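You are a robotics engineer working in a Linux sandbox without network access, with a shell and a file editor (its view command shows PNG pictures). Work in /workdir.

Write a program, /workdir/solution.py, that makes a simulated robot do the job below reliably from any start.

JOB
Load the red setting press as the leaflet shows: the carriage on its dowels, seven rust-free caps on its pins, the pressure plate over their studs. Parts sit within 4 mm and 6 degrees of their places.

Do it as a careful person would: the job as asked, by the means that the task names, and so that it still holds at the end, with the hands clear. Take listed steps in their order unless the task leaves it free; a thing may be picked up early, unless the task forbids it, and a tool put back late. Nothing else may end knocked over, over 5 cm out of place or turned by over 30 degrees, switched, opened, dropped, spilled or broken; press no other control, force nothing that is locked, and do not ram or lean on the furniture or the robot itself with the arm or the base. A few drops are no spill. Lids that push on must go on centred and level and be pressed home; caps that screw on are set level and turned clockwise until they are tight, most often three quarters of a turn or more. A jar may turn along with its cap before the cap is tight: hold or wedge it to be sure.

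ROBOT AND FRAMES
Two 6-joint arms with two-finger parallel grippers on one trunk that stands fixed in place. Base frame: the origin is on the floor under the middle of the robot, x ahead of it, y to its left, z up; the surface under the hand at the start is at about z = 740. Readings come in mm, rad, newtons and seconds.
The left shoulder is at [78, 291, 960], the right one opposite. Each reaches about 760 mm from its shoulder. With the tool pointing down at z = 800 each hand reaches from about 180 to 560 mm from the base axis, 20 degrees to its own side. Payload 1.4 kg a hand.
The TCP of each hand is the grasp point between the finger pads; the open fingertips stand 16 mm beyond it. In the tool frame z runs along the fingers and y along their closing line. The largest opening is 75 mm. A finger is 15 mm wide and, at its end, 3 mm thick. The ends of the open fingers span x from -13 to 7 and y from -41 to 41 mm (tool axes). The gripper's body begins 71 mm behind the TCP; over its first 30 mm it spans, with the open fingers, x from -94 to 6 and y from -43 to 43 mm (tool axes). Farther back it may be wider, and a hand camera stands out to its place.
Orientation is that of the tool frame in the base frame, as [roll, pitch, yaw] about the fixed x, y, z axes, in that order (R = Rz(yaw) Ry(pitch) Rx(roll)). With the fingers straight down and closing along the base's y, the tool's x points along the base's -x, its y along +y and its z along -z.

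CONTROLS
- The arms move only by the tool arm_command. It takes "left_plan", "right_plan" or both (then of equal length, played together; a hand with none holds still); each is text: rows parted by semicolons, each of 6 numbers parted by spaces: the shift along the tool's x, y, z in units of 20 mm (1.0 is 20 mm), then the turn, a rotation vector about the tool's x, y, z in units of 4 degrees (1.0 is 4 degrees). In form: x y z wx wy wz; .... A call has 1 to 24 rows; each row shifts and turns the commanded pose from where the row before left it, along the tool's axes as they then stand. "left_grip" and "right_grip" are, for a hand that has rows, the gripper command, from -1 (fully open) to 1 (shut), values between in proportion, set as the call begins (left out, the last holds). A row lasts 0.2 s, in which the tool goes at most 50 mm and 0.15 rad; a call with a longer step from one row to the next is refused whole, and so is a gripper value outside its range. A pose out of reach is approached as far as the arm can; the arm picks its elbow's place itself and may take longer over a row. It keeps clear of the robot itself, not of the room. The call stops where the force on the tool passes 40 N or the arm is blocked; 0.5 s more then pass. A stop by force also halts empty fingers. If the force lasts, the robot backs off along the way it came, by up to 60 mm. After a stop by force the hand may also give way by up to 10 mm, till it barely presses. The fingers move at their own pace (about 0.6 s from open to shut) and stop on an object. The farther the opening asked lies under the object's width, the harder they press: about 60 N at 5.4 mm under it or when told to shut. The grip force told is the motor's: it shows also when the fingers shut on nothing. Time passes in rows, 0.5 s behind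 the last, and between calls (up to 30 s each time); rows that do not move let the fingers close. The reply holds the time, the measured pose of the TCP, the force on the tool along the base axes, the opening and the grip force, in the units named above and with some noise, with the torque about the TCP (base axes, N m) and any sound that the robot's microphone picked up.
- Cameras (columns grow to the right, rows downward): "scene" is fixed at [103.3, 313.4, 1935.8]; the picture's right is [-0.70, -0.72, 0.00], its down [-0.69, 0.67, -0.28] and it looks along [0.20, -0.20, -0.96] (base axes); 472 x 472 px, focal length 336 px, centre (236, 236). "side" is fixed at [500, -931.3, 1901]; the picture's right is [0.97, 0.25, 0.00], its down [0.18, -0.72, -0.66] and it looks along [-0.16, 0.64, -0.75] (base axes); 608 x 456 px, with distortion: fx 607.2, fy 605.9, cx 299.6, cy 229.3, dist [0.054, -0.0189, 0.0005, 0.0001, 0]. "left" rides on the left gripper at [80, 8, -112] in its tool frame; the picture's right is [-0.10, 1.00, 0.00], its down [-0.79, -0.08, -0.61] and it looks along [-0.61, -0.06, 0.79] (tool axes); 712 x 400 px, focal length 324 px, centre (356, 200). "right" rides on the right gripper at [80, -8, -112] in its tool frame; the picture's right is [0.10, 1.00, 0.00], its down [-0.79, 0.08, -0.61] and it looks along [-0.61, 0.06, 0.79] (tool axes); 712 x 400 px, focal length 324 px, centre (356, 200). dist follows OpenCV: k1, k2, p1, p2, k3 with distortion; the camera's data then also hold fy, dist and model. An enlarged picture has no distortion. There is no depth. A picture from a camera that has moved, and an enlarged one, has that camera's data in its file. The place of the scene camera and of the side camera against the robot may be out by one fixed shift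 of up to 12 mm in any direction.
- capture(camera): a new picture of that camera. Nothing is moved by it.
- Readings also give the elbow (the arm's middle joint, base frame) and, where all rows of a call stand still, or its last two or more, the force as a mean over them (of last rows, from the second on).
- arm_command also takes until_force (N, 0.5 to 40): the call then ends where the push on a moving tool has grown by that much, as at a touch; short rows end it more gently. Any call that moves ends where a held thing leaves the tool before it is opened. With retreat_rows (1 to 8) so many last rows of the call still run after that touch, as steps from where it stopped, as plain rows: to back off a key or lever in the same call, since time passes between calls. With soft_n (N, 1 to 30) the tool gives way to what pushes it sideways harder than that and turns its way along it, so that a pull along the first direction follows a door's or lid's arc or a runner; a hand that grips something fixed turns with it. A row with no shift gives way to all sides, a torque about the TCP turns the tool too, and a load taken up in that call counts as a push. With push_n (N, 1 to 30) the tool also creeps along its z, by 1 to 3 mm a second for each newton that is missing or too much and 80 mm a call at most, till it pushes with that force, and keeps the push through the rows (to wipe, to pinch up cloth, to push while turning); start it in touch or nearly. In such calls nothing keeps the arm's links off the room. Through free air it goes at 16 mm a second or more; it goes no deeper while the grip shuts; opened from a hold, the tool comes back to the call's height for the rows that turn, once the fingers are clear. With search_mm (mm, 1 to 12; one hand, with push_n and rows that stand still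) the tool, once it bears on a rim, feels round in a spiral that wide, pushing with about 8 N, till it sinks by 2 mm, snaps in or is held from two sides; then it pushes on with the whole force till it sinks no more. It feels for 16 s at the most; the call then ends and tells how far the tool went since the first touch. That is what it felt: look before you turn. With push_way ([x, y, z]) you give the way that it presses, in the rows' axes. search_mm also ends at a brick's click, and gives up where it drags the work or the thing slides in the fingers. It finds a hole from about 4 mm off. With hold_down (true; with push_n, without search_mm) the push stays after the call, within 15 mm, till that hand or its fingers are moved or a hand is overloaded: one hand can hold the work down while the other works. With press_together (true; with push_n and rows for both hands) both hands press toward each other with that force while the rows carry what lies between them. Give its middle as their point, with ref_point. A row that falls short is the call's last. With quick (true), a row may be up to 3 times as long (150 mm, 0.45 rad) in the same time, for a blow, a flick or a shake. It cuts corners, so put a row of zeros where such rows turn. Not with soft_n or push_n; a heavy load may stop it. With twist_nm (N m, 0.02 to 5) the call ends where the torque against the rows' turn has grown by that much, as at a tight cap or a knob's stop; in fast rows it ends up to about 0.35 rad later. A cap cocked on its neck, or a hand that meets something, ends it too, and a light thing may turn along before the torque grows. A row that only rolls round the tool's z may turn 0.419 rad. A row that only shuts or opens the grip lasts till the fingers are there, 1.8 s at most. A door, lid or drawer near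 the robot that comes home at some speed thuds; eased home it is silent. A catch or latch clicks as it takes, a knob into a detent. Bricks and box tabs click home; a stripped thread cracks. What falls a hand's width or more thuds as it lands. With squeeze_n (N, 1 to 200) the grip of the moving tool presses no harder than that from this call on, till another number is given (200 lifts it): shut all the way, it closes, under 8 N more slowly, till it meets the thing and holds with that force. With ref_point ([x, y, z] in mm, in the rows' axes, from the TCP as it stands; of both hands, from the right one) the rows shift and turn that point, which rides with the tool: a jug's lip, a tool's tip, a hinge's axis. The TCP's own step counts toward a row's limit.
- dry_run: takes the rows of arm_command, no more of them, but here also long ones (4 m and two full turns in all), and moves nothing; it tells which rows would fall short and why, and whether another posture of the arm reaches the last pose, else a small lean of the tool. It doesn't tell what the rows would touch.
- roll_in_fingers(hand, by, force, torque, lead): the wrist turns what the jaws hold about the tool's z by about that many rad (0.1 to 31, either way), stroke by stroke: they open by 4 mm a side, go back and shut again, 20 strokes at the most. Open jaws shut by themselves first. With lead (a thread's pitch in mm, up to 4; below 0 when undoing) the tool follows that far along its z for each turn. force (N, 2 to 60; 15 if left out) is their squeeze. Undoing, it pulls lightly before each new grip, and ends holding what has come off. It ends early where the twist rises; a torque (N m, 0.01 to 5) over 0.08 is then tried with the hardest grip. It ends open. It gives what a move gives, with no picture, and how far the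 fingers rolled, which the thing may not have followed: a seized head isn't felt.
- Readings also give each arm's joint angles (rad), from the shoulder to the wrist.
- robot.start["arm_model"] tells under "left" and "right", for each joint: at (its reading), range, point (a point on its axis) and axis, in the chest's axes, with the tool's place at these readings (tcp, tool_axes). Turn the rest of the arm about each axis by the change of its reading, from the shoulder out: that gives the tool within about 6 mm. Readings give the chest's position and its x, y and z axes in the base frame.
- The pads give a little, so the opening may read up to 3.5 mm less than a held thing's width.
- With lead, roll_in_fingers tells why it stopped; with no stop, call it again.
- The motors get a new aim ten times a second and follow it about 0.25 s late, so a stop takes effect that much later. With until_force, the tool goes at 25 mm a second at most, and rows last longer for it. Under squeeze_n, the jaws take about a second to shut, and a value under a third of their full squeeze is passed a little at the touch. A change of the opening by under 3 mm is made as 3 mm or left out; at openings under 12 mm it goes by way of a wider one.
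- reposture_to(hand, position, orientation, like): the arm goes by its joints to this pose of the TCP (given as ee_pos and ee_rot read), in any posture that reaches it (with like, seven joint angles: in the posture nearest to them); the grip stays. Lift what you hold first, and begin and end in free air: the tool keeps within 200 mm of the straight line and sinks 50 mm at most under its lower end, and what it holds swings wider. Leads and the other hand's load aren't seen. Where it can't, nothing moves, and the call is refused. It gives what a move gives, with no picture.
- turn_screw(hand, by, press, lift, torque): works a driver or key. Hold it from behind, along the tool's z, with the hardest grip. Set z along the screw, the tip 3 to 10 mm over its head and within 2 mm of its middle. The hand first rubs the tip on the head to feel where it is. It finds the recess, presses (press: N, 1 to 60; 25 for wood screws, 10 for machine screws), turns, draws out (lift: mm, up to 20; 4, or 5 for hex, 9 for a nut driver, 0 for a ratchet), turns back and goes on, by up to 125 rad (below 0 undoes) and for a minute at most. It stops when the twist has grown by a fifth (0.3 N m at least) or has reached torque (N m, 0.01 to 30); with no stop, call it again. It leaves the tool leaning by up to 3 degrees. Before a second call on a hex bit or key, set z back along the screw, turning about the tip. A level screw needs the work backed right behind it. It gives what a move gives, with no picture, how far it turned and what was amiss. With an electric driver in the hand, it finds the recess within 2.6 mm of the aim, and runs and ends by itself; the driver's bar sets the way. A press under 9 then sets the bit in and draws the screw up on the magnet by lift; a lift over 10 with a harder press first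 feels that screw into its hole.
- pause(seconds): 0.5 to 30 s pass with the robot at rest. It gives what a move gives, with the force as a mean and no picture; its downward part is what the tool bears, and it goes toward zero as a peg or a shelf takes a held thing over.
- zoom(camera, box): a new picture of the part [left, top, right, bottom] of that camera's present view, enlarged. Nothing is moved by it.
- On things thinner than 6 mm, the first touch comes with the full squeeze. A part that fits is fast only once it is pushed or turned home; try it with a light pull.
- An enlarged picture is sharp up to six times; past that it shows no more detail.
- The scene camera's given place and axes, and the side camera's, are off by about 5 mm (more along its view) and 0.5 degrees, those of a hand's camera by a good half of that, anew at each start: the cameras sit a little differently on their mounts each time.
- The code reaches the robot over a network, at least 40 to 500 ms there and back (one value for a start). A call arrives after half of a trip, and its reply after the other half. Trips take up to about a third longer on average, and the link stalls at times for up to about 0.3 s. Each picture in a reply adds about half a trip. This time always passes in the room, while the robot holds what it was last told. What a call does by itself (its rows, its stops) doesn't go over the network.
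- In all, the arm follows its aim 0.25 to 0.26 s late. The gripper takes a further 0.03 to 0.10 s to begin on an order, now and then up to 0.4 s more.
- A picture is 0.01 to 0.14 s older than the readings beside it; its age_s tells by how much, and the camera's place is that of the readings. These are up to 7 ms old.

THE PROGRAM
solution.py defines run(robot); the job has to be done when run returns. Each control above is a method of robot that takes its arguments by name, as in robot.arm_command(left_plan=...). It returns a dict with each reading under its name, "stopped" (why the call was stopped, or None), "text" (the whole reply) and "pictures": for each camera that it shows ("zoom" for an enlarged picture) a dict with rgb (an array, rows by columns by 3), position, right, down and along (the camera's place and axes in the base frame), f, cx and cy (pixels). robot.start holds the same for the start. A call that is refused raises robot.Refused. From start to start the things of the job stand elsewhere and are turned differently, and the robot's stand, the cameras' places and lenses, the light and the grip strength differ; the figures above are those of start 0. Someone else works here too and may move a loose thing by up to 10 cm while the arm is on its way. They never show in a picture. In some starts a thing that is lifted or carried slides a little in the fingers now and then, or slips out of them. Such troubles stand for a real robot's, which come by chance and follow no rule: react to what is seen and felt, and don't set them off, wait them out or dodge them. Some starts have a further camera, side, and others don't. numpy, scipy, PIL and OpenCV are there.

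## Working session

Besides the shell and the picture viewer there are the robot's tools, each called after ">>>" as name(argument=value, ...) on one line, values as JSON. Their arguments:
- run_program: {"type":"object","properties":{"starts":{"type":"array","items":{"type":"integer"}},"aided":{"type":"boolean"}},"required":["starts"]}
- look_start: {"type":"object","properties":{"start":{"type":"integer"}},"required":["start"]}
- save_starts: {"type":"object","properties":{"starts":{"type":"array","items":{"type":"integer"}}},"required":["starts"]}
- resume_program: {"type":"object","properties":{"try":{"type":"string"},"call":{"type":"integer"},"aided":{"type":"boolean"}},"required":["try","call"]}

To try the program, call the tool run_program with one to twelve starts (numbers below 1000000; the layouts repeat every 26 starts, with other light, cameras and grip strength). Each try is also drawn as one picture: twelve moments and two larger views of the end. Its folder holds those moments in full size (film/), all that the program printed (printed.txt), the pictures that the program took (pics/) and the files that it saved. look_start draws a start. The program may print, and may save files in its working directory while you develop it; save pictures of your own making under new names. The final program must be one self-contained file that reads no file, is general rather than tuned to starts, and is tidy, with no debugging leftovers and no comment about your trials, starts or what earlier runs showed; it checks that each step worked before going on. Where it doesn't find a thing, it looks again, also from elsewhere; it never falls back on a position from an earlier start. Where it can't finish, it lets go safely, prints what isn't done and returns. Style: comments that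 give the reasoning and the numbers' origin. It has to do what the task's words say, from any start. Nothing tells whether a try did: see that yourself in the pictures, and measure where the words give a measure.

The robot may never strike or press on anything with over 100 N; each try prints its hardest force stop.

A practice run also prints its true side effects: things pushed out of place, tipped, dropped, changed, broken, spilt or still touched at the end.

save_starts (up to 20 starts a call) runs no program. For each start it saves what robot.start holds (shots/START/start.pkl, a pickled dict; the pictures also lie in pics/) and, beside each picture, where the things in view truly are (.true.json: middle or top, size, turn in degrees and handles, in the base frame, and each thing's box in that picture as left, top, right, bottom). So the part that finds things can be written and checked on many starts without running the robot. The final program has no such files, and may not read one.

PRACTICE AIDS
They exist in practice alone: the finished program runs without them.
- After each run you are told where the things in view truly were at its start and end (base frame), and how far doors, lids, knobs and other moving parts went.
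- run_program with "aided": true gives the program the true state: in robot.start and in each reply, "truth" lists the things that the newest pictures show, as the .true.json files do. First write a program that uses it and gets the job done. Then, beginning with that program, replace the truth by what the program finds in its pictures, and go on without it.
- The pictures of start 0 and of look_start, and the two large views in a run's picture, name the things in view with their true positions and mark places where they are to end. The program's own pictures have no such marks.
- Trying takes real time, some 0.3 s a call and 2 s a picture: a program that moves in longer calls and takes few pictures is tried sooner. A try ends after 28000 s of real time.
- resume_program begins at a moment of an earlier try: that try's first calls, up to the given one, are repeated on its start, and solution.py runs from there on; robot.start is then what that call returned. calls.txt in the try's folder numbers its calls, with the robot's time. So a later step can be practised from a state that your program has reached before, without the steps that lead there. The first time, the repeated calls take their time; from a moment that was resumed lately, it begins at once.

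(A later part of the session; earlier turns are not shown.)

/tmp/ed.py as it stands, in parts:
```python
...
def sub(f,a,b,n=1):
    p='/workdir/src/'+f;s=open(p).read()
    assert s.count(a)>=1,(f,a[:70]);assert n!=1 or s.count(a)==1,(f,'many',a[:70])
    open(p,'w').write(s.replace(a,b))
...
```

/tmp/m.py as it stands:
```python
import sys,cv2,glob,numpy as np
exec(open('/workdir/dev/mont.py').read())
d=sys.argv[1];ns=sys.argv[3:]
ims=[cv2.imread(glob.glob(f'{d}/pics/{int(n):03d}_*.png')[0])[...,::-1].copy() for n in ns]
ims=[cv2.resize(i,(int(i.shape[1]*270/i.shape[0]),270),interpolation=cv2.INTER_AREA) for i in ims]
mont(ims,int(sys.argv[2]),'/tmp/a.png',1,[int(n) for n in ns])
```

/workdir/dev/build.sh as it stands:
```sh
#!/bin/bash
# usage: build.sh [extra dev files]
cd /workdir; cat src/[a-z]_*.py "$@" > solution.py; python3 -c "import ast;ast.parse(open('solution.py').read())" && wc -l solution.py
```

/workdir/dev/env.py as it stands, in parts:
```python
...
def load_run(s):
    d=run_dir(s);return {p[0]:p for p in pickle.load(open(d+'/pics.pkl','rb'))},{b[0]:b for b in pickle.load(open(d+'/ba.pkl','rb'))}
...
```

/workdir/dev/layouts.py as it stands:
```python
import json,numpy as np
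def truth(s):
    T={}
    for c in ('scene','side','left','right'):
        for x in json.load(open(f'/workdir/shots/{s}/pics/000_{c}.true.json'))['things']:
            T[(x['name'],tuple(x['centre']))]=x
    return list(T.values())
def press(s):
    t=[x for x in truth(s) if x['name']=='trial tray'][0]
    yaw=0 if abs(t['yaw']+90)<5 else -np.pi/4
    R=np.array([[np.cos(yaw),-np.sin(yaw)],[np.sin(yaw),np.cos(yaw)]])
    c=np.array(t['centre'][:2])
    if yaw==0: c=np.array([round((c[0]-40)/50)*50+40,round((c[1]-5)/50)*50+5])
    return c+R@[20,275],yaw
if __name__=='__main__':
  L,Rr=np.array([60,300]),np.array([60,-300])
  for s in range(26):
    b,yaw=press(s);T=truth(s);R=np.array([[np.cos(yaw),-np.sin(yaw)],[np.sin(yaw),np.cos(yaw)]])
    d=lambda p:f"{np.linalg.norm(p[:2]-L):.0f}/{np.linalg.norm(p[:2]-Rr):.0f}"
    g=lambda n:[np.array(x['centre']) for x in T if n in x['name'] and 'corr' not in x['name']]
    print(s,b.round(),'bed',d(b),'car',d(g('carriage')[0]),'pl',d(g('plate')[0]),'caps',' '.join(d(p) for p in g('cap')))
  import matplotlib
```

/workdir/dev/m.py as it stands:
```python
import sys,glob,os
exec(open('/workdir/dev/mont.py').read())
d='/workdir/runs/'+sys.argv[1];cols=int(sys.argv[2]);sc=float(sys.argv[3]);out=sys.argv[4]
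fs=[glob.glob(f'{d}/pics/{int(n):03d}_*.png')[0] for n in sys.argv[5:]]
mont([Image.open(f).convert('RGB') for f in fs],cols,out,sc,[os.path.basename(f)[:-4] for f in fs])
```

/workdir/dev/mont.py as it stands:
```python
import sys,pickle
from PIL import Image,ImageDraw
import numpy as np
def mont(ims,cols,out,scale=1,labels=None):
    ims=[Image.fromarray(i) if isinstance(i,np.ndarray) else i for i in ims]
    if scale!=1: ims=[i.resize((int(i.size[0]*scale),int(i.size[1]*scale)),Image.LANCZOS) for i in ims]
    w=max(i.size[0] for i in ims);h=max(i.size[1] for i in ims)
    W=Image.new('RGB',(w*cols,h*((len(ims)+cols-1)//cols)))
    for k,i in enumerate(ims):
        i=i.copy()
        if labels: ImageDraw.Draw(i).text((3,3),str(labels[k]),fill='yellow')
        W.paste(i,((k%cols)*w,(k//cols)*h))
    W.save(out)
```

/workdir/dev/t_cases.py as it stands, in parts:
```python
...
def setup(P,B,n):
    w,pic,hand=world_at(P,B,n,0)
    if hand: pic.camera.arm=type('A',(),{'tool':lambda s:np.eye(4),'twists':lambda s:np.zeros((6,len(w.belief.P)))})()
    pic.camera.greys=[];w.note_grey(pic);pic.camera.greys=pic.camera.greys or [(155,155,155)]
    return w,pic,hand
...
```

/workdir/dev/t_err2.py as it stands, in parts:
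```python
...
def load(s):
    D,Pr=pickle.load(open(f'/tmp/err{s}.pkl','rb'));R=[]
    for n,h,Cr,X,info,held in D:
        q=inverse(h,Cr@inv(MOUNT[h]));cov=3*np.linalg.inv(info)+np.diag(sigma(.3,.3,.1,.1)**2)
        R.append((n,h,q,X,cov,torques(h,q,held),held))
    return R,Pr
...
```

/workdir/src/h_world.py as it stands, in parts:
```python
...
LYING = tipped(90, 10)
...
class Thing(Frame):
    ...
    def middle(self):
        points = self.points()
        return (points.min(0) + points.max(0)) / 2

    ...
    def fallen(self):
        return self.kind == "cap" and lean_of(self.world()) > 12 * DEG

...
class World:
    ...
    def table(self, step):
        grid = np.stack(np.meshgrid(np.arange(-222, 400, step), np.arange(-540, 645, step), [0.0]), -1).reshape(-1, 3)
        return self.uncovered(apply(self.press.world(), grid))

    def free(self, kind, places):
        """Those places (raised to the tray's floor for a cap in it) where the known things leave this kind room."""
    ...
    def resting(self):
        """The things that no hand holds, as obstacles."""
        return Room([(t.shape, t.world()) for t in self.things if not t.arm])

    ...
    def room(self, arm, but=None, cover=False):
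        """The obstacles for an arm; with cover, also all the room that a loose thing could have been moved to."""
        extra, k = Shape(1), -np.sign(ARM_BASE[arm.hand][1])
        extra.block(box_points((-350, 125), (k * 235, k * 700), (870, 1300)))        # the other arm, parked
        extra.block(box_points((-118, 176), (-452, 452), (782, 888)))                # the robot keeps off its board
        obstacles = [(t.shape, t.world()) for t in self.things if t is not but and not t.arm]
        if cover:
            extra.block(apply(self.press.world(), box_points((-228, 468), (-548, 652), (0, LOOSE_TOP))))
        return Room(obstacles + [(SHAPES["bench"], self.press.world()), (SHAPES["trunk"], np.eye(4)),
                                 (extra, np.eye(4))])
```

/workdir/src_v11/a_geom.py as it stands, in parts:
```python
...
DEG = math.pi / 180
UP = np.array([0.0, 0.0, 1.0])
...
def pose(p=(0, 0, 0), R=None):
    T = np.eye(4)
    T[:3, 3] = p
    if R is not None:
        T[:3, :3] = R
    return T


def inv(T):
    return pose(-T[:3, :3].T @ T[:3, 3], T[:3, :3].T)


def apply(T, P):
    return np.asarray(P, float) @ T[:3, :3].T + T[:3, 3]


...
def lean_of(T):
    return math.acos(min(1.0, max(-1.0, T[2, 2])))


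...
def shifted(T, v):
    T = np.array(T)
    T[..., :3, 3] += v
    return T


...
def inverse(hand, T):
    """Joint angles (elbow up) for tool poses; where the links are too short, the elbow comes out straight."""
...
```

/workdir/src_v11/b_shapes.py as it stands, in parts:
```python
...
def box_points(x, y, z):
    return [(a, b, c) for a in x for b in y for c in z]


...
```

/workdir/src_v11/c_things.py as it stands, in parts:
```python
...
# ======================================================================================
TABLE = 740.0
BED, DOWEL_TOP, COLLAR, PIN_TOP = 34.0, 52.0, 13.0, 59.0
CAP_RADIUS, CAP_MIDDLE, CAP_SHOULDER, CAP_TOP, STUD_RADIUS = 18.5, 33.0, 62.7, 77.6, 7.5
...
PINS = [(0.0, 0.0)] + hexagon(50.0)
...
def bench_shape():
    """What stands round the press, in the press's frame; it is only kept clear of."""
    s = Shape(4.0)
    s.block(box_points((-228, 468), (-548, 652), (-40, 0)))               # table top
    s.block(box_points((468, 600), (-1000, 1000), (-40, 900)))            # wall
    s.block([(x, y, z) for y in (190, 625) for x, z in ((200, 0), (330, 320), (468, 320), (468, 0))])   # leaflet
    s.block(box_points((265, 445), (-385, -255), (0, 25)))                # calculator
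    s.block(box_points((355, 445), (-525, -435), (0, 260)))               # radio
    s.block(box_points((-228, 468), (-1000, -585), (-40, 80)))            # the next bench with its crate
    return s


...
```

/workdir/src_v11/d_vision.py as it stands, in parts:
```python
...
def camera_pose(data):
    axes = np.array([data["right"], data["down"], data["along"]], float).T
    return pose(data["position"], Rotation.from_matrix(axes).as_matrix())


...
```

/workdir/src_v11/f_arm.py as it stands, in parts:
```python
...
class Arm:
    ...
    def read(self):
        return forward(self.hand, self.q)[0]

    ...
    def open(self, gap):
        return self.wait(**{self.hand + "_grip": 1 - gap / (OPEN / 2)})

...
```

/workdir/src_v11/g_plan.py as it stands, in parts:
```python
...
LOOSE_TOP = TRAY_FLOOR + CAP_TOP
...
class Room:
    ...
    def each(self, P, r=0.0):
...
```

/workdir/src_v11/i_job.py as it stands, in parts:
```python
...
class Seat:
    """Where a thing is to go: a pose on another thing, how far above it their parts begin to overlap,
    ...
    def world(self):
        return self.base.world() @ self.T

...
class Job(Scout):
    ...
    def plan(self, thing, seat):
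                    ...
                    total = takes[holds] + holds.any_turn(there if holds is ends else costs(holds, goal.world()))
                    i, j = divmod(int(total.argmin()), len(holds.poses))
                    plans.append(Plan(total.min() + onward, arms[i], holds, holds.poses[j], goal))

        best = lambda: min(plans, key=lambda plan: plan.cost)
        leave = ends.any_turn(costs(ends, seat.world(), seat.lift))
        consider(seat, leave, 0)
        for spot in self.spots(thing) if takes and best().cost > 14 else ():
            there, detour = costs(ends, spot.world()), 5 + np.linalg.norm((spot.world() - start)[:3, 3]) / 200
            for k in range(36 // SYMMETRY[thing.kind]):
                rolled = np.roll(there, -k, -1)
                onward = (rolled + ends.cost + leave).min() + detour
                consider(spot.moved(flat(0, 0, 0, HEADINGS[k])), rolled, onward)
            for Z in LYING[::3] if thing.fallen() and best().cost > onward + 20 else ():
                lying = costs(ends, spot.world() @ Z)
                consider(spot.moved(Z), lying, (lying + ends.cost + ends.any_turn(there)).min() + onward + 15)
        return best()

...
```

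View /tmp/a.png

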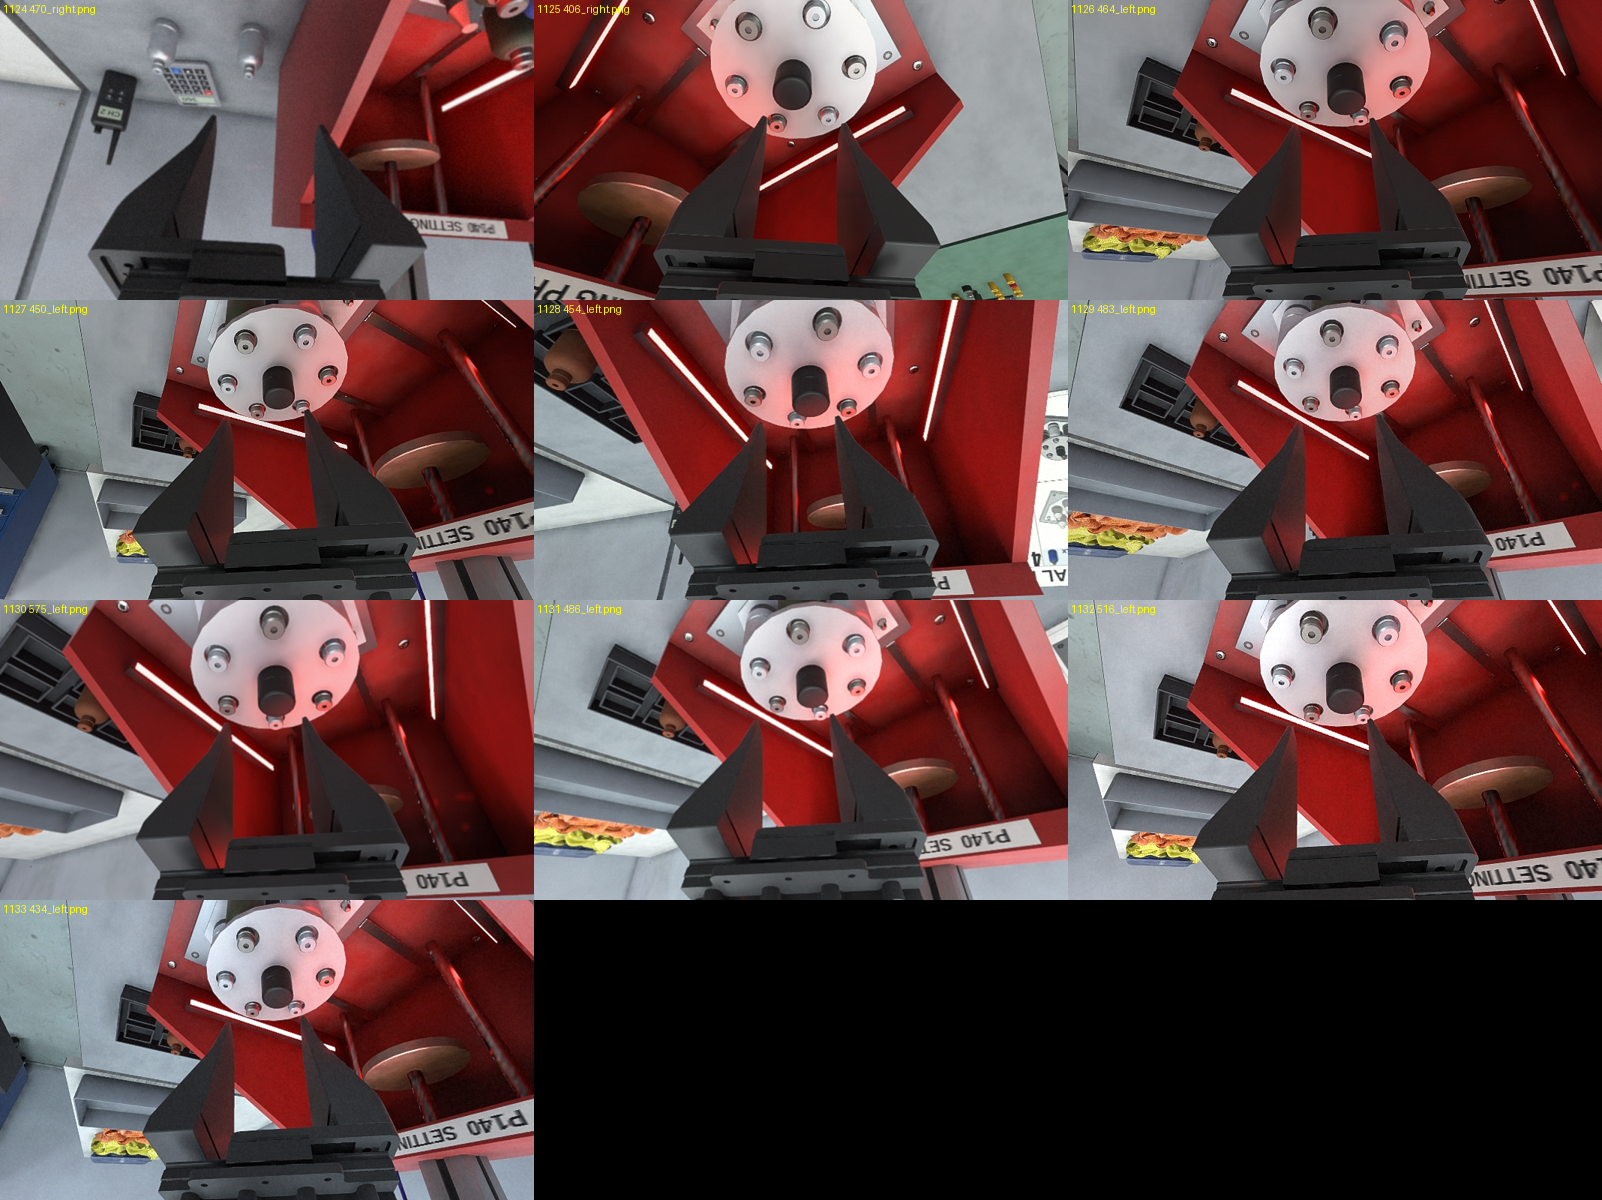

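View /workdir/runs/049_start1124/film.png

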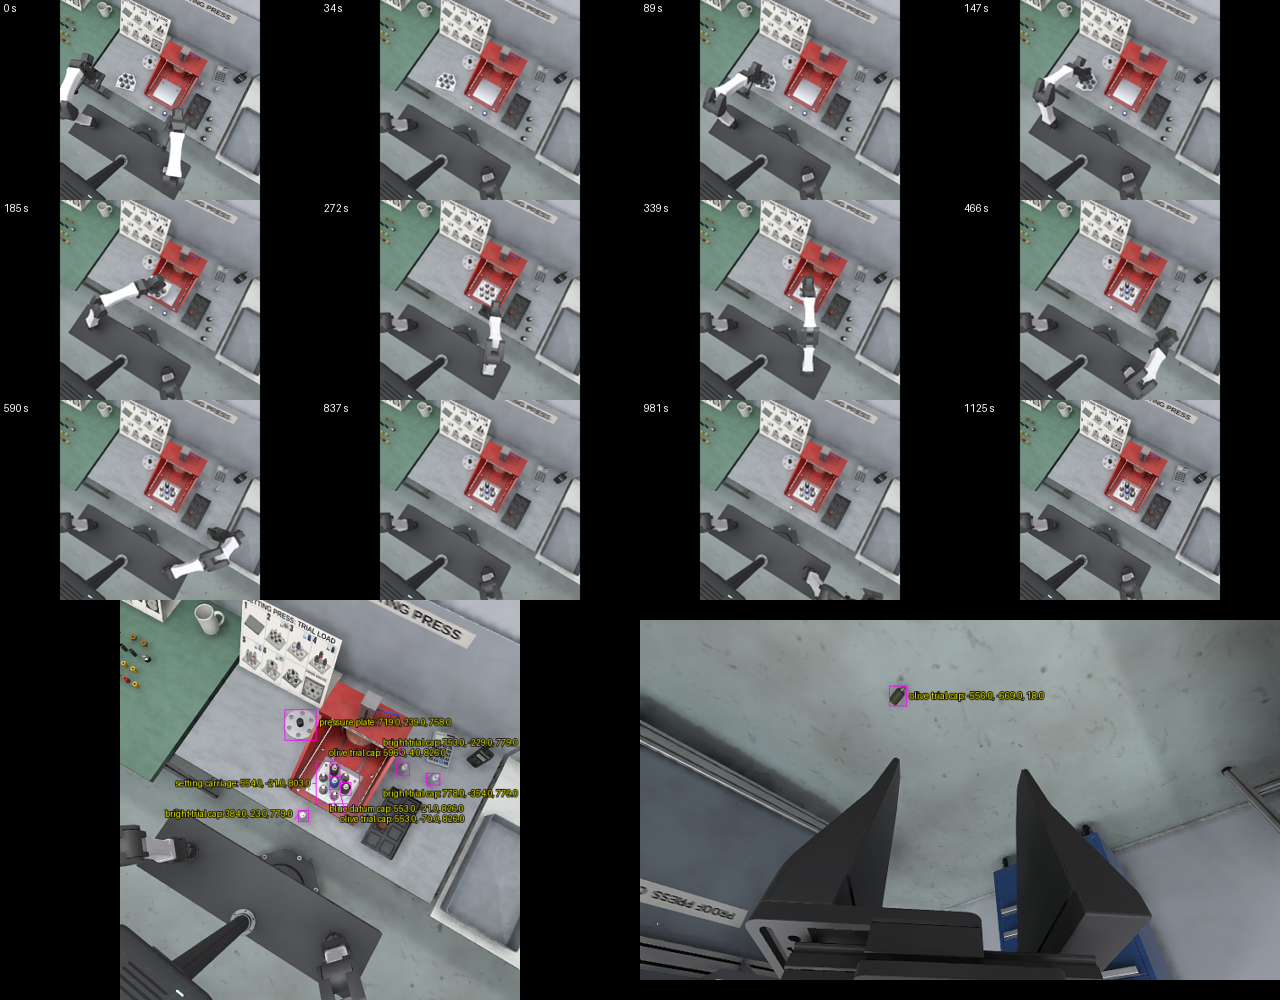

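```bash
cd /workdir; python dev/m.py 049_start1124 3 0.75 /tmp/a.png 282 286 290 293 296 299 302 304 306 311 314 318; cat > /tmp/v3.py <<'EOF'
exec(open('/workdir/dev/env.py').read())
import os
class R: start=pickle.load(open('/workdir/shots/0/start.pkl','rb'))
w=World(R);M={a.hand:inv(a.mount) for a in w.arms}
run=sys.argv[1]
for n in sys.argv[2:]:
    f=glob.glob(f'/workdir/runs/{run}/pics/{int(n):03d}_*.json')[0];D=json.load(open(f));h=f.split('_')[-1][:-5]
    T=camera_pose(D)@M[h];print(n,h,T[:3,3].round(),T[:3,2].round(2),(inverse(h,T)/DEG).round())
EOF
python /tmp/v3.py 049_start1124 268 275 278 282 286 290 293 296 299 302 304 306 311 314 318 328; sed -n 240,300p runs/049_start1124/calls.txt | tr '\n' ';'
```

```text
268 right [551. -64. 877.] [ 0.46  0.26 -0.85] [25. 45. 69. 35.  2. -5.]
275 right [552. -64. 878.] [ 0.46  0.26 -0.85] [25. 45. 68. 35.  2. -5.]
278 right [525. -55. 920.] [ 0.38  0.05 -0.92] [29. 52. 43. 64. -8. 21.]
282 right [ 420. -460.  872.] [ 0.34 -0.17 -0.93] [-24.  20. 106.  31.  -1.   0.]
286 right [ 462. -477.  852.] [ 0.16  0.2  -0.97] [-33.  47.  70.  61.  15.  45.]
290 right [ 459. -479.  797.] [ 0.14  0.19 -0.97] [-33.  52.  75.  52.  14.  44.]
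293 right [ 459. -478.  766.] [ 0.14  0.19 -0.97] [-33.  55.  77.  47.  14.  44.]
296 right [ 458. -477.  861.] [ 0.14  0.19 -0.97] [-33.  46.  69.  63.  14.  44.]
299 right [ 365. -443.  865.] [ 0.72  0.65 -0.24] [ -52.   28.  119.   47.   75. -108.]
302 right [ 365. -446.  773.] [ 0.73  0.63 -0.25] [ -52.   44.  122.   26.   75. -105.]
304 right [ 365. -446.  768.] [ 0.73  0.64 -0.25] [ -52.   45.  121.   25.   75. -105.]
306 right [ 366. -445.  769.] [ 0.74  0.63 -0.24] [ -52.   44.  122.   24.   76. -104.]
311 right [ 356. -420.  872.] [ 0.35 -0.16 -0.92] [-22.   5. 126.  27.  -1.   0.]
314 right [ 379. -433.  851.] [ 0.04 -0.53 -0.85] [-15.  15. 118.  35. -30.  70.]
318 right [ 377. -434.  823.] [ 0.03 -0.53 -0.85] [-15.  19. 121.  29. -30.  70.]
328 right [ 283. -496.  836.] [ 0.61  0.43 -0.66] [ -60.   17.  126.   43.   48. -102.]
240 544.5 s arm_command;241 545.0 s capture;242 560.0 s arm_command;243 561.6 s arm_command;244 562.1 s capture;245 573.5 s arm_command;246 577.3 s arm_command;247 578.9 s arm_command;248 579.3 s capture;249 581.3 s arm_command;250 582.9 s arm_command;251 586.5 s arm_command;252 586.9 s capture;253 590.0 s arm_command;254 590.6 s capture;255 593.2 s arm_command;256 596.0 s arm_command;257 596.5 s capture;258 602.5 s arm_command;259 604.5 s arm_command;260 605.0 s capture;261 610.8 s arm_command;262 612.4 s arm_command;263 612.8 s capture;264 615.0 s arm_command;265 615.5 s capture;266 618.0 s arm_command;267 618.5 s capture;268 621.6 s arm_command;269 624.8 s arm_command;270 629.4 s arm_command;271 629.9 s capture;272 633.2 s arm_command;273 637.2 s arm_command;274 637.6 s capture;275 639.7 s arm_command;276 641.2 s arm_command;277 643.7 s arm_command;278 644.2 s capture;279 646.2 s arm_command;280 647.7 s arm_command;281 649.9 s arm_command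;282 652.2 s arm_command;283 654.2 s arm_command;284 659.9 s arm_command;285 663.2 s arm_command;286 665.6 s arm_command;287 666.1 s capture;288 668.8 s arm_command;289 674.3 s arm_command;290 677.9 s arm_command;291 678.3 s zoom;292 679.5 s zoom;293 680.2 s zoom;294 680.9 s zoom;295 681.6 s zoom;296 682.3 s zoom;297 683.0 s zoom;298 683.6 s zoom;299 684.4 s zoom;300 685.1 s zoom;
```

View /tmp/a.png

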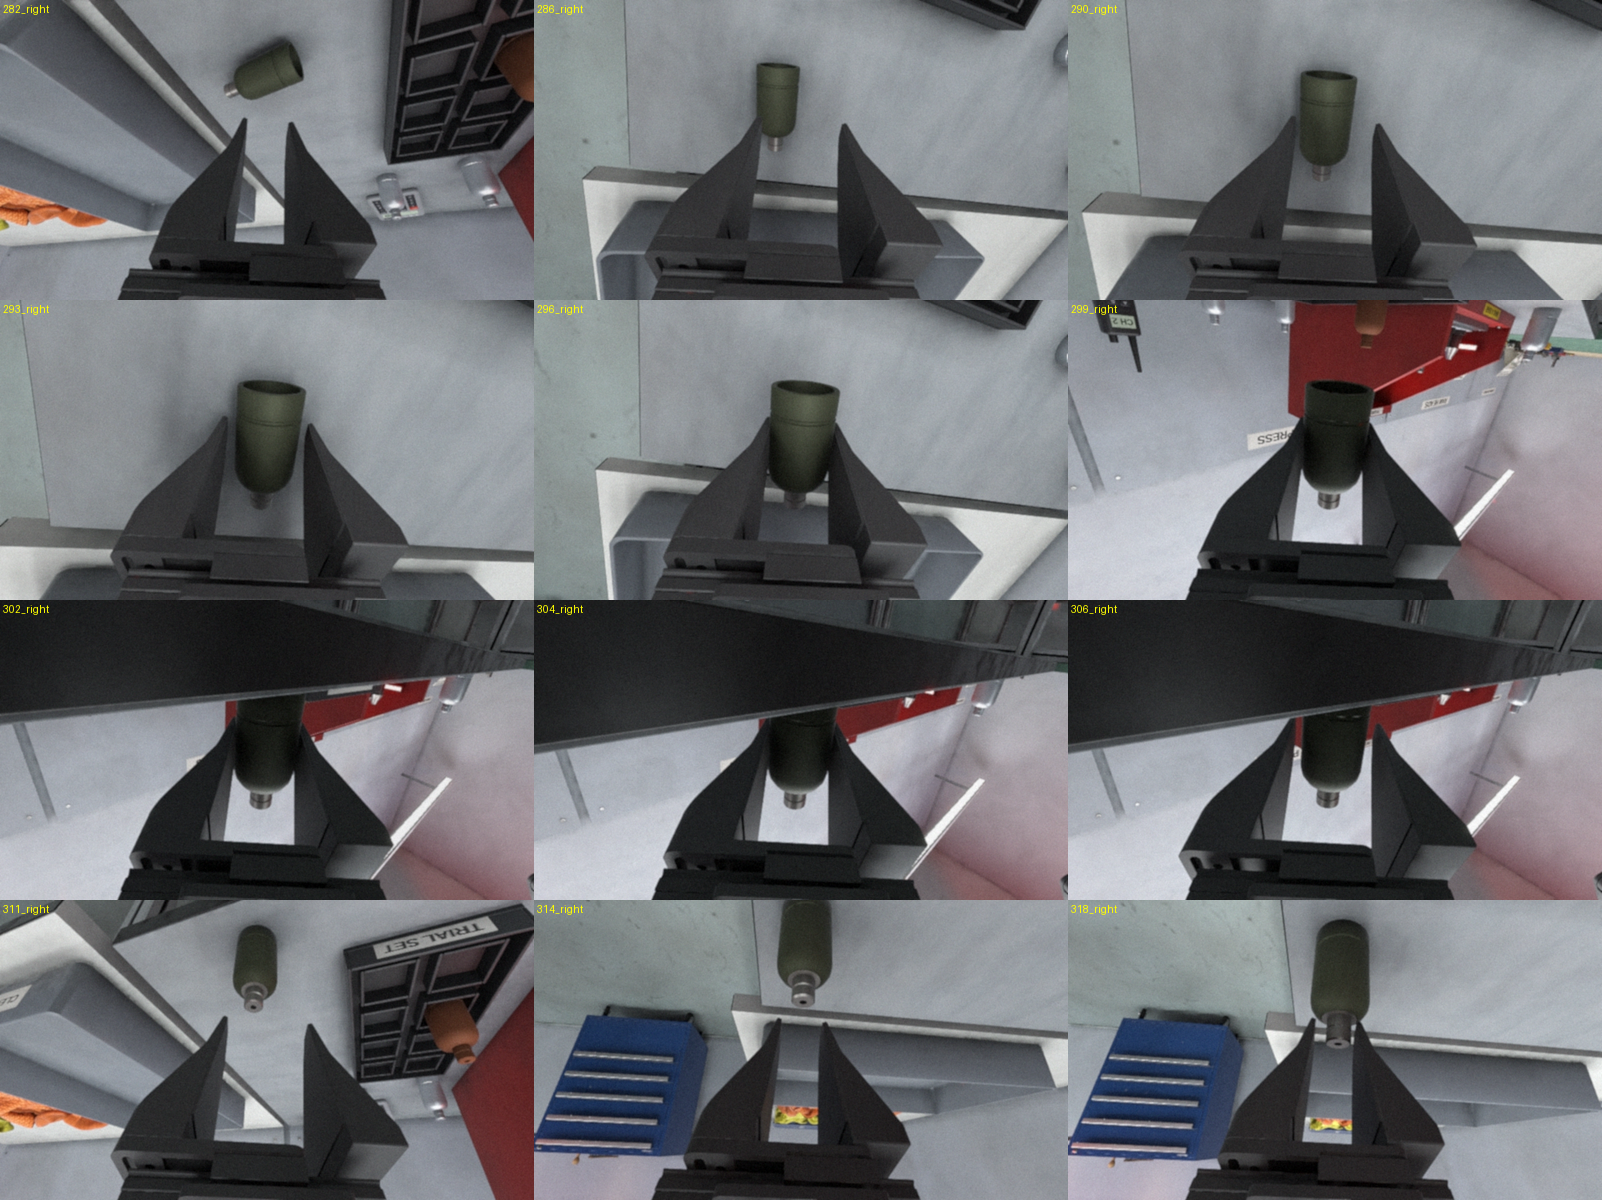

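```bash
cd /workdir; cat > /tmp/s.py <<'EOF'
import glob,re
for f in sorted(glob.glob('/workdir/runs/*/log.txt')):
    L=open(f).read().split('\n')
    for i,l in enumerate(L):
        if 'held thing left' in l and 'rows' in l and '_grip' not in l:
            take=next((x for x in L[i::-1] if '] take ' in x),'')
            plan=next((x for x in L[i::-1] if '] plan ' in x),'')
            sd=next((x for x in L[i::-1] if '] take ' in x or '] set_down' in x),'')
            nxt=next((x for x in L[i:i+80] if '] inspected' in x and 'True' in x),'')
            m=re.search(r'rows (\d+).*row (\d+)',l)
            print(f.split('/')[-2],take.split()[-1:],re.findall(r'\[ *-?\d+\.\d[^\]]*\]',plan)[:1],'carry' if 'set_down' in sd else 'lift',m.groups() if m else '', '->',re.sub(r'.*True','',nxt)[:44])
EOF
python /tmp/s.py | cut -c1-150 | tail -70
```

```text
016_start134 ['carri14'] ['[-72.3 372.5   0.5]'] lift ('9', '7') ->  [-71.5 371.9   0.4] yaw -160.3 lean 0.0 TRU
016_start134 ['olive17'] ['[-167.4 -152.2   -0. ]'] lift ('9', '5') ->  [-167.4 -151.9    0.3] yaw 0.4 lean 0.0 TRU
016_start134 ['plate15'] ['[116.6 329.2  -0.6]'] lift ('9', '5') ->  [110.3 326.1   0. ] yaw 0.2 lean 0.0 TRUE p
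017_start159 ['blue23'] ['[ 196.9 -171.6   -0.3]'] lift ('9', '9') ->  [ 191.  -189.3   18.4] yaw 53.3 lean 90.0 T
024_start240 ['carri14'] ['[-83.1 342.    0.9]'] lift ('9', '6') ->  [-87.9 342.2   0.4] yaw -164.4 lean 0.0 TRU
024_start240 ['plate15'] ['[164.6 260.9  -0.4]'] lift ('9', '8') ->  [154.1 263.7  -0.1] yaw 51.2 lean 0.0 TRUE 
024_start241 ['carri13'] ['[-116.9  343.5    0.7]'] lift ('9', '7') ->  [-121.5  334.4    0.4] yaw 44.5 lean 0.0 TR
024_start241 ['olive16'] ['[ 168.8 -278.8   -0.1]'] lift ('9', '5') ->  [ -14.9 -427.6    0.1] yaw 45.6 lean 0.0 TR
024_start250 ['olive16'] ['[-152.9  -34.3    0.4]'] lift ('9', '8') ->  [-154.1  -31.9   -0.1] yaw -0.8 lean 0.0 TR
024_start250 ['olive23'] ['[ 130.5 -183.2   -0.8]'] lift ('9', '5') ->  [ 144.5 -168.9   17.2] yaw -28.0 lean 89.4 
026_start267 ['carri24'] ['[-145.9  376.4    0.4]'] lift ('9', '7') ->  [-147.2  365.1    0.2] yaw 67.6 lean 0.1 TR
026_start267 ['blue21'] ['[ 159.2 -186.7   -0. ]'] carry ('5', '5') -> 
027_start286 ['blue17'] [] lift ('9', '5') ->  [ -55.  -391.5   -0.1] yaw 1.3 lean 0.0 TRU
027_start290 ['olive19'] ['[ 178.1 -338.7   -0.3]'] lift ('9', '5') ->  [ 168.3 -336.2    0. ] yaw -0.2 lean 0.0 TR
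027_start297 ['brigh22'] ['[ -79.7 -420.2    0. ]'] carry ('22', '6') ->  [-198.   -33.7    0.1] yaw 0.4 lean 0.0 TRU
027_start297 ['brigh17'] [] lift ('9', '5') ->  [-198.6  -34.1    0.2] yaw 0.5 lean 0.0 TRU
028_start312 ['brigh19'] ['[-159.2 -179.7   -0.1]'] lift ('9', '7') ->  [ 174.  -269.4   -0.7] yaw 1.1 lean 0.0 TRU
028_start316 ['brigh22'] ['[ -27.8 -441.6   -0.1]'] lift ('9', '7') ->  [-218.5 -558.6   18.5] yaw 35.5 lean 89.9 T
028_start323 ['blue21'] ['[  13.7 -192.1   -0.1]'] lift ('9', '5') ->  [  12.2 -193.1   -0.1] yaw 0.3 lean 0.0 TRU
029_start343 ['brigh17'] ['[-171.2 -120.5    0.1]'] lift ('9', '5') ->  [-170.6 -119.6    0. ] yaw 0.5 lean 0.0 TRU
029_start344 ['carri14'] ['[-87.1 329.7   0.9]'] lift ('9', '7') ->  [-93.5 324.3   0.5] yaw 89.6 lean 0.0 TRUE 
029_start344 ['plate15'] ['[164.7 260.8  -0.2]'] lift ('9', '6') ->  [156.9 261.7  -0. ] yaw 49.8 lean 0.0 TRUE 
029_start352 ['brigh21'] ['[  34.5 -184.4   -0.4]'] lift ('9', '5') ->  [  32.6 -184.7    0. ] yaw 0.8 lean 0.0 TRU
031_start353 ['blue21'] [] lift ('9', '9') -> 
031_start358 ['plate15'] ['[112.4 323.5  -0.2]'] lift ('9', '4') ->  [106.6 320.8   0. ] yaw 42.5 lean 0.1 TRUE 
032_start371 ['olive17'] ['[ 168.7 -278.5    0.1]'] lift ('9', '5') ->  [ -15.1 -426.    -0. ] yaw 45.0 lean 0.0 TR
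032_start371 ['olive20'] ['[ -15.1 -426.    -0. ]'] lift ('9', '5') ->  [-102.2 -405.3    0.5] yaw 44.9 lean 0.1 TR
032_start381 ['blue20'] ['[ 201.1 -366.4   -0.1]'] lift ('3', '3') ->  [ 200.9 -366.5   -0.2] yaw 44.5 lean 0.1 TR
032_start385 ['carri25'] ['[-144.9  252.7    1.8]'] carry ('8', '2') ->  [-9.9  1.1 45.6] yaw -2.1 lean 7.6 TRUE set
032_start387 ['brigh22'] ['[ 210.8 -266.9   -0.7]'] lift ('9', '8') ->  [ -77.6 -414.6    0.1] yaw -1.3 lean 0.1 TR
032_start388 ['plate15'] ['[  9.3 388.6  -0.6]'] carry ('22', '5') ->  [ 26.6 349.3  -0.2] yaw 46.9 lean 0.0 TRUE 
032_start389 ['olive21'] ['[ 120.6 -183.7   -0.4]'] lift ('9', '6') ->  [ 136.8 -171.4   18.2] yaw -3.2 lean 89.9 T
032_start389 ['olive24'] ['[ 136.8 -171.4   18.2]'] carry ('22', '15') ->  [ 241.3 -176.    18.1] yaw -152.7 lean 90.0
032_start389 ['brigh19'] ['[-180.5 -279.5    0. ]'] lift ('9', '4') ->  [-181.5 -274.1    0.4] yaw 1.3 lean 0.0 TRU
033_start385 ['blue20'] ['[-131.4 -418.9    0.1]'] carry ('5', '2') ->  [ 0.3 -0.3 47.7] yaw 59.9 lean 0.4 TRUE blu
033_start404 ['carri14'] ['[-92.7 304.9   1. ]'] lift ('9', '5') ->  [-92.1 306.2   0.5] yaw 152.7 lean 0.0 TRUE
033_start408 ['brigh22'] ['[-148.8 -391.3   -0.2]'] lift ('9', '6') ->  [-158.6 -390.3   -0.1] yaw -1.2 lean 0.0 TR
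033_start410 ['brigh21'] ['[ -24.2 -387.3   -0. ]'] lift ('9', '7') ->  [ 237.7 -300.5   -0.4] yaw 0.8 lean 0.1 TRU
033_start410 ['brigh19'] ['[ 237.7 -300.5   -0.4]'] lift ('9', '9') ->  [ -17.9 -375.4   18.1] yaw -106.6 lean 89.8
033_start410 ['brigh24'] [] lift ('9', '5') ->  [-143.5   44.6    0.2] yaw 0.8 lean 0.0 TRU
034_start443 ['olive22'] ['[ -61.9 -187.5   -0. ]'] lift ('9', '5') ->  [ -66.9 -188.5    0.2] yaw 0.3 lean 0.0 TRU
034_start443 ['brigh21'] ['[-171.1 -308.9    0.1]'] lift ('9', '6') ->  [  -5.4 -436.4    0. ] yaw 0.3 lean 0.1 TRU
034_start452 ['olive17'] ['[ -77.7 -427.1   -0.2]'] lift ('9', '7') ->  [  80.3 -442.2   -0. ] yaw 0.2 lean 0.1 TRU
034_start452 ['olive23'] ['[  -4.3 -507.1   18.1]'] lift ('9', '9') ->  [ -25.8 -402.2   17.9] yaw -140.0 lean 89.2
035_start452 ['olive22'] ['[ -17.7 -177.8   -0.2]'] lift ('9', '8') ->  [ -37.6 -187.2   18.2] yaw 172.7 lean 90.0 
035_start461 ['blue18'] ['[-106.1 -397.8    0.1]'] lift ('9', '7') ->  [-105.7 -396.5    0.2] yaw -0.4 lean 0.0 TR
035_start461 ['olive21'] ['[-155.9  -43.2    0.2]'] lift ('9', '6') ->  [  45.3 -404.9    0.1] yaw -0.7 lean 0.1 TR
035_start461 ['olive26'] ['[-109.3  209.3   18.2]'] lift ('9', '4') ->  [-108.2  209.    18.2] yaw 58.6 lean 89.8 T
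035_start464 ['carri14'] ['[-84.2 321.5   0.9]'] lift ('9', '9') ->  [-86.1 319.3   0.7] yaw 17.0 lean 0.0 TRUE 
035_start513 ['carri14'] ['[-82.6 312.6   1. ]'] lift ('9', '6') ->  [-87.9 313.    0.6] yaw 15.9 lean 0.0 TRUE 
035_start513 ['olive16'] ['[-156.1  -43.1    0.3]'] carry ('21', '13') ->  [  45.5 -405.1    0.1] yaw -0.8 lean 0.0 TR
035_start513 ['olive27'] ['[-167.6   41.2   18.6]'] carry ('19', '15') ->  [ 15.9 177.   18.1] yaw -101.7 lean 90.0 TR
035_start513 ['plate15'] ['[ 94.5 281.3  -0.3]'] carry ('23', '4') ->  [ 88.  254.5  -0.1] yaw 52.0 lean 0.0 TRUE 
037_start1005 ['plate25'] ['[ 59.7 306.1   0. ]'] carry ('20', '5') ->  [  4.2 272.3   0.1] yaw 71.2 lean 0.0 TRUE 
037_start1017 ['brigh19'] ['[ -14.1 -176.9   -0.2]'] lift ('9', '4') ->  [ -18.  -177.8    0.2] yaw 0.1 lean 0.0 TRU
037_start1018 ['brigh23'] ['[-141.8 -409.1   -0. ]'] lift ('9', '5') ->  [-162.4  -95.6    0.5] yaw 0.1 lean 0.0 TRU
037_start1031 ['carri23'] ['[-77.6 249.    0.6]'] lift ('9', '8') ->  [-83.5 240.3   1.1] yaw 115.3 lean 0.0 TRUE
038_start1005 ['brigh22'] ['[-136.7 -178.5   18.4]'] carry ('9', '9') ->  [ 122.  -473.6   18.6] yaw -170.3 lean 90.0
042_start614 ['brigh18'] [] lift ('9', '7') -> 
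042_start618 ['brigh22'] [] lift ('9', '4') -> 
043_start629 ['carri24'] ['[-132.1  296.5    1. ]'] lift ('9', '7') ->  [-127.3  296.6    0.5] yaw 73.5 lean 0.0 TR
043_start629 ['carri25'] ['[-127.3  296.6    0.5]'] carry ('22', '22') -> 
045_start650 ['olive21'] [] carry ('20', '6') ->  [-144.  -438.3   -0.3] yaw 1.3 lean 0.0 TRU
045_start650 ['brigh17'] ['[-159.2 -179.7    0.1]'] lift ('9', '5') ->  [-160.2 -173.6    0.3] yaw 1.4 lean 0.0 TRU
045_start659 ['olive22'] ['[ 200.6 -264.8   -0.3]'] carry ('22', '7') ->  [ 343.9 -263.5   18.3] yaw -178.4 lean 90.0
048_start661 ['olive16'] ['[ 203.4 -283.1   -0.3]'] lift ('9', '5') ->  [ 195.  -284.    18.3] yaw 13.0 lean 90.0 T
048_start661 ['olive24'] [] lift ('9', '6') ->  [ 253.2 -268.    18.3] yaw 11.6 lean 90.0 T
048_start665 ['olive23'] [] lift ('9', '8') ->  [-216.6 -336.    18.1] yaw 5.4 lean 74.3 TR
048_start665 ['plate25'] [] lift ('9', '6') ->  [ 99.5 401.6  -0.1] yaw 17.1 lean 0.0 TRUE 
048_start665 ['plate26'] ['[ 99.5 401.6  -0.1]'] lift ('9', '8') ->  [ 96.7 398.5  -0. ] yaw 17.3 lean 0.0 TRUE 
```

```bash
cd /workdir; cat > /tmp/e4.py <<'EOF'
exec(open('dev/ed.py').read())
sub('i_job.py','''            there, detour = costs(ends, spot.world()), 5 + np.linalg.norm((spot.world() - start)[:3, 3]) / 200
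''','''            there, detour = costs(ends, spot.world()), 5 + np.linalg.norm((spot.world() - start)[:3, 3]) / 200
            # Within a cap's length and a half of the table's front edge, a cap that topples may go over it.
            detour += 4 * (thing.fallen() and spot.T[0, 3] < TABLE_FRONT + 1.5 * CAP_TOP)
''')
sub('c_things.py','''TABLE = 740.0
''','''TABLE, TABLE_FRONT = 740.0, -228.0
''')
sub('c_things.py','''box_points((-228, 468), (-548, 652), (-40, 0)))               # table top''','''box_points((TABLE_FRONT, 468), (-548, 652), (-40, 0)))        # table top''')
sub('c_things.py','''box_points((-228, 468), (-1000, -585), (-40, 80)))            # the next''','''box_points((TABLE_FRONT, 468), (-1000, -585), (-40, 80)))     # the next''')
sub('h_world.py','''box_points((-228, 468), (-548, 652), (0, LOOSE_TOP))''','''box_points((TABLE_FRONT, 468), (-548, 652), (0, LOOSE_TOP))''')
EOF
python /tmp/e4.py; awk 'length>120' src/*.py; dev/build.sh
cat > /tmp/t2.py <<'EOF'
exec(open('/workdir/dev/t_cases.py').read().split("if __name__=='__main__':\n    ims")[0])
import time
rng=np.random.default_rng(int(sys.argv[1]))
for run,n in eval(sys.argv[2]):
    P,B=load_run(run);w,pic,hand=setup(P,B,n)
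    job=Job.__new__(Job);job.world=w;job.tried=[];job.active=None
    car=next(t for t in w.things if t.kind=='carriage');seat=Seat(w.press,pose((*PINS[3],BED+COLLAR)),PIN_TOP-COLLAR,92.)
    w.things=[t for t in w.things if not(t.kind=='cap' and t.world()[2,3]>770)]
    pl=w.free('cap',w.table(20.));Q=apply(inv(w.press.world()),pl);pl=pl[(Q[:,1]<0)&(Q[:,0]<230)&(Q[:,0]>-190)&(w.resting().each(pl+20*UP,25)>20)]
    for k in range(5):
        T=shifted(LYING[rng.integers(36)],pl[rng.integers(len(pl))]);t=Thing(w.belief,'cap',T);w.things.append(t);out=[]
        for front in (-1000.,-228.):
            TABLE_FRONT=front;p=job.plan(t,seat)
            out.append(f"{p.cost:5.1f} "+(f"{p.arm.hand[0]} {p.goal.T[:2,3].round()} lean{lean_of(p.goal.T)/DEG:.0f}" if p.arm else ''))
        print(run[-3:],apply(inv(w.press.world()),t.middle())[:2].round(),' | '.join(out),flush=True);w.things.remove(t)
EOF
(timeout 280 python /tmp/t2.py 1 "[('045_start659',60),('045_start650',60)]" & timeout 280 python /tmp/t2.py 2 "[('045_start661',60),('045_start665',60)]"; wait)
```

```text
2070 solution.py
659 [ 193. -479.]   6.1 r [-43.  25.] lean0 |   6.1 r [-43.  25.] lean0
659 [-160. -126.]   7.0 r [-43.  25.] lean0 |   7.0 r [-43.  25.] lean0
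659 [-118. -516.]   6.1 r [-43.  25.] lean0 |   6.1 r [-43.  25.] lean0
659 [-156. -122.]   8.3 r [-43.  25.] lean0 |   8.3 r [-43.  25.] lean0
659 [ -21. -475.]   5.1 r [-43.  25.] lean0 |   5.1 r [-43.  25.] lean0
661 [ 207. -539.]  36.0 r [-184.  109.] lean90 |  40.0 r [-184.  109.] lean90
650 [ 212. -495.]  36.3 r [-178.  152.] lean90 |  38.7 r [-114. -441.] lean90
661 [-103. -491.]   7.8 r [-43.  25.] lean0 |   7.8 r [-43.  25.] lean0
650 [  96. -374.]  20.9 r [  93. -420.] lean0 |  20.9 r [  93. -420.] lean0
650 [ 136. -454.]   5.4 r [-43.  25.] lean0 |   5.4 r [-43.  25.] lean0
661 [ 161. -409.]  18.4 r [-177. -420.] lean0 |  22.4 r [-177. -420.] lean0
661 [  75. -537.]   6.0 r [-43.  25.] lean0 |   6.0 r [-43.  25.] lean0
661 [  89. -441.]  17.9 r [-177. -420.] lean0 |  20.2 r [  78. -495.] lean0
```

```bash
cd /workdir; dev/build.sh; cp solution.py dev/final_v12.py; rm -rf src_v12; cp -r src src_v12; diff dev/final_v11.py solution.py; pgrep -af t2.py
```

```text
2070 solution.py
266c266
< TABLE = 740.0
---
> TABLE, TABLE_FRONT = 740.0, -228.0
347c347
<     s.block(box_points((-228, 468), (-548, 652), (-40, 0)))               # table top
---
>     s.block(box_points((TABLE_FRONT, 468), (-548, 652), (-40, 0)))        # table top
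352c352
<     s.block(box_points((-228, 468), (-1000, -585), (-40, 80)))            # the next bench with its crate
---
>     s.block(box_points((TABLE_FRONT, 468), (-1000, -585), (-40, 80)))     # the next bench with its crate
1518c1518
<             extra.block(apply(self.press.world(), box_points((-228, 468), (-548, 652), (0, LOOSE_TOP))))
---
>             extra.block(apply(self.press.world(), box_points((TABLE_FRONT, 468), (-548, 652), (0, LOOSE_TOP))))
1789a1790,1791
>             # Within a cap's length and a half of the table's front edge, a cap that topples may go over it.
>             detour += 4 * (thing.fallen() and spot.T[0, 3] < TABLE_FRONT + 1.5 * CAP_TOP)
```

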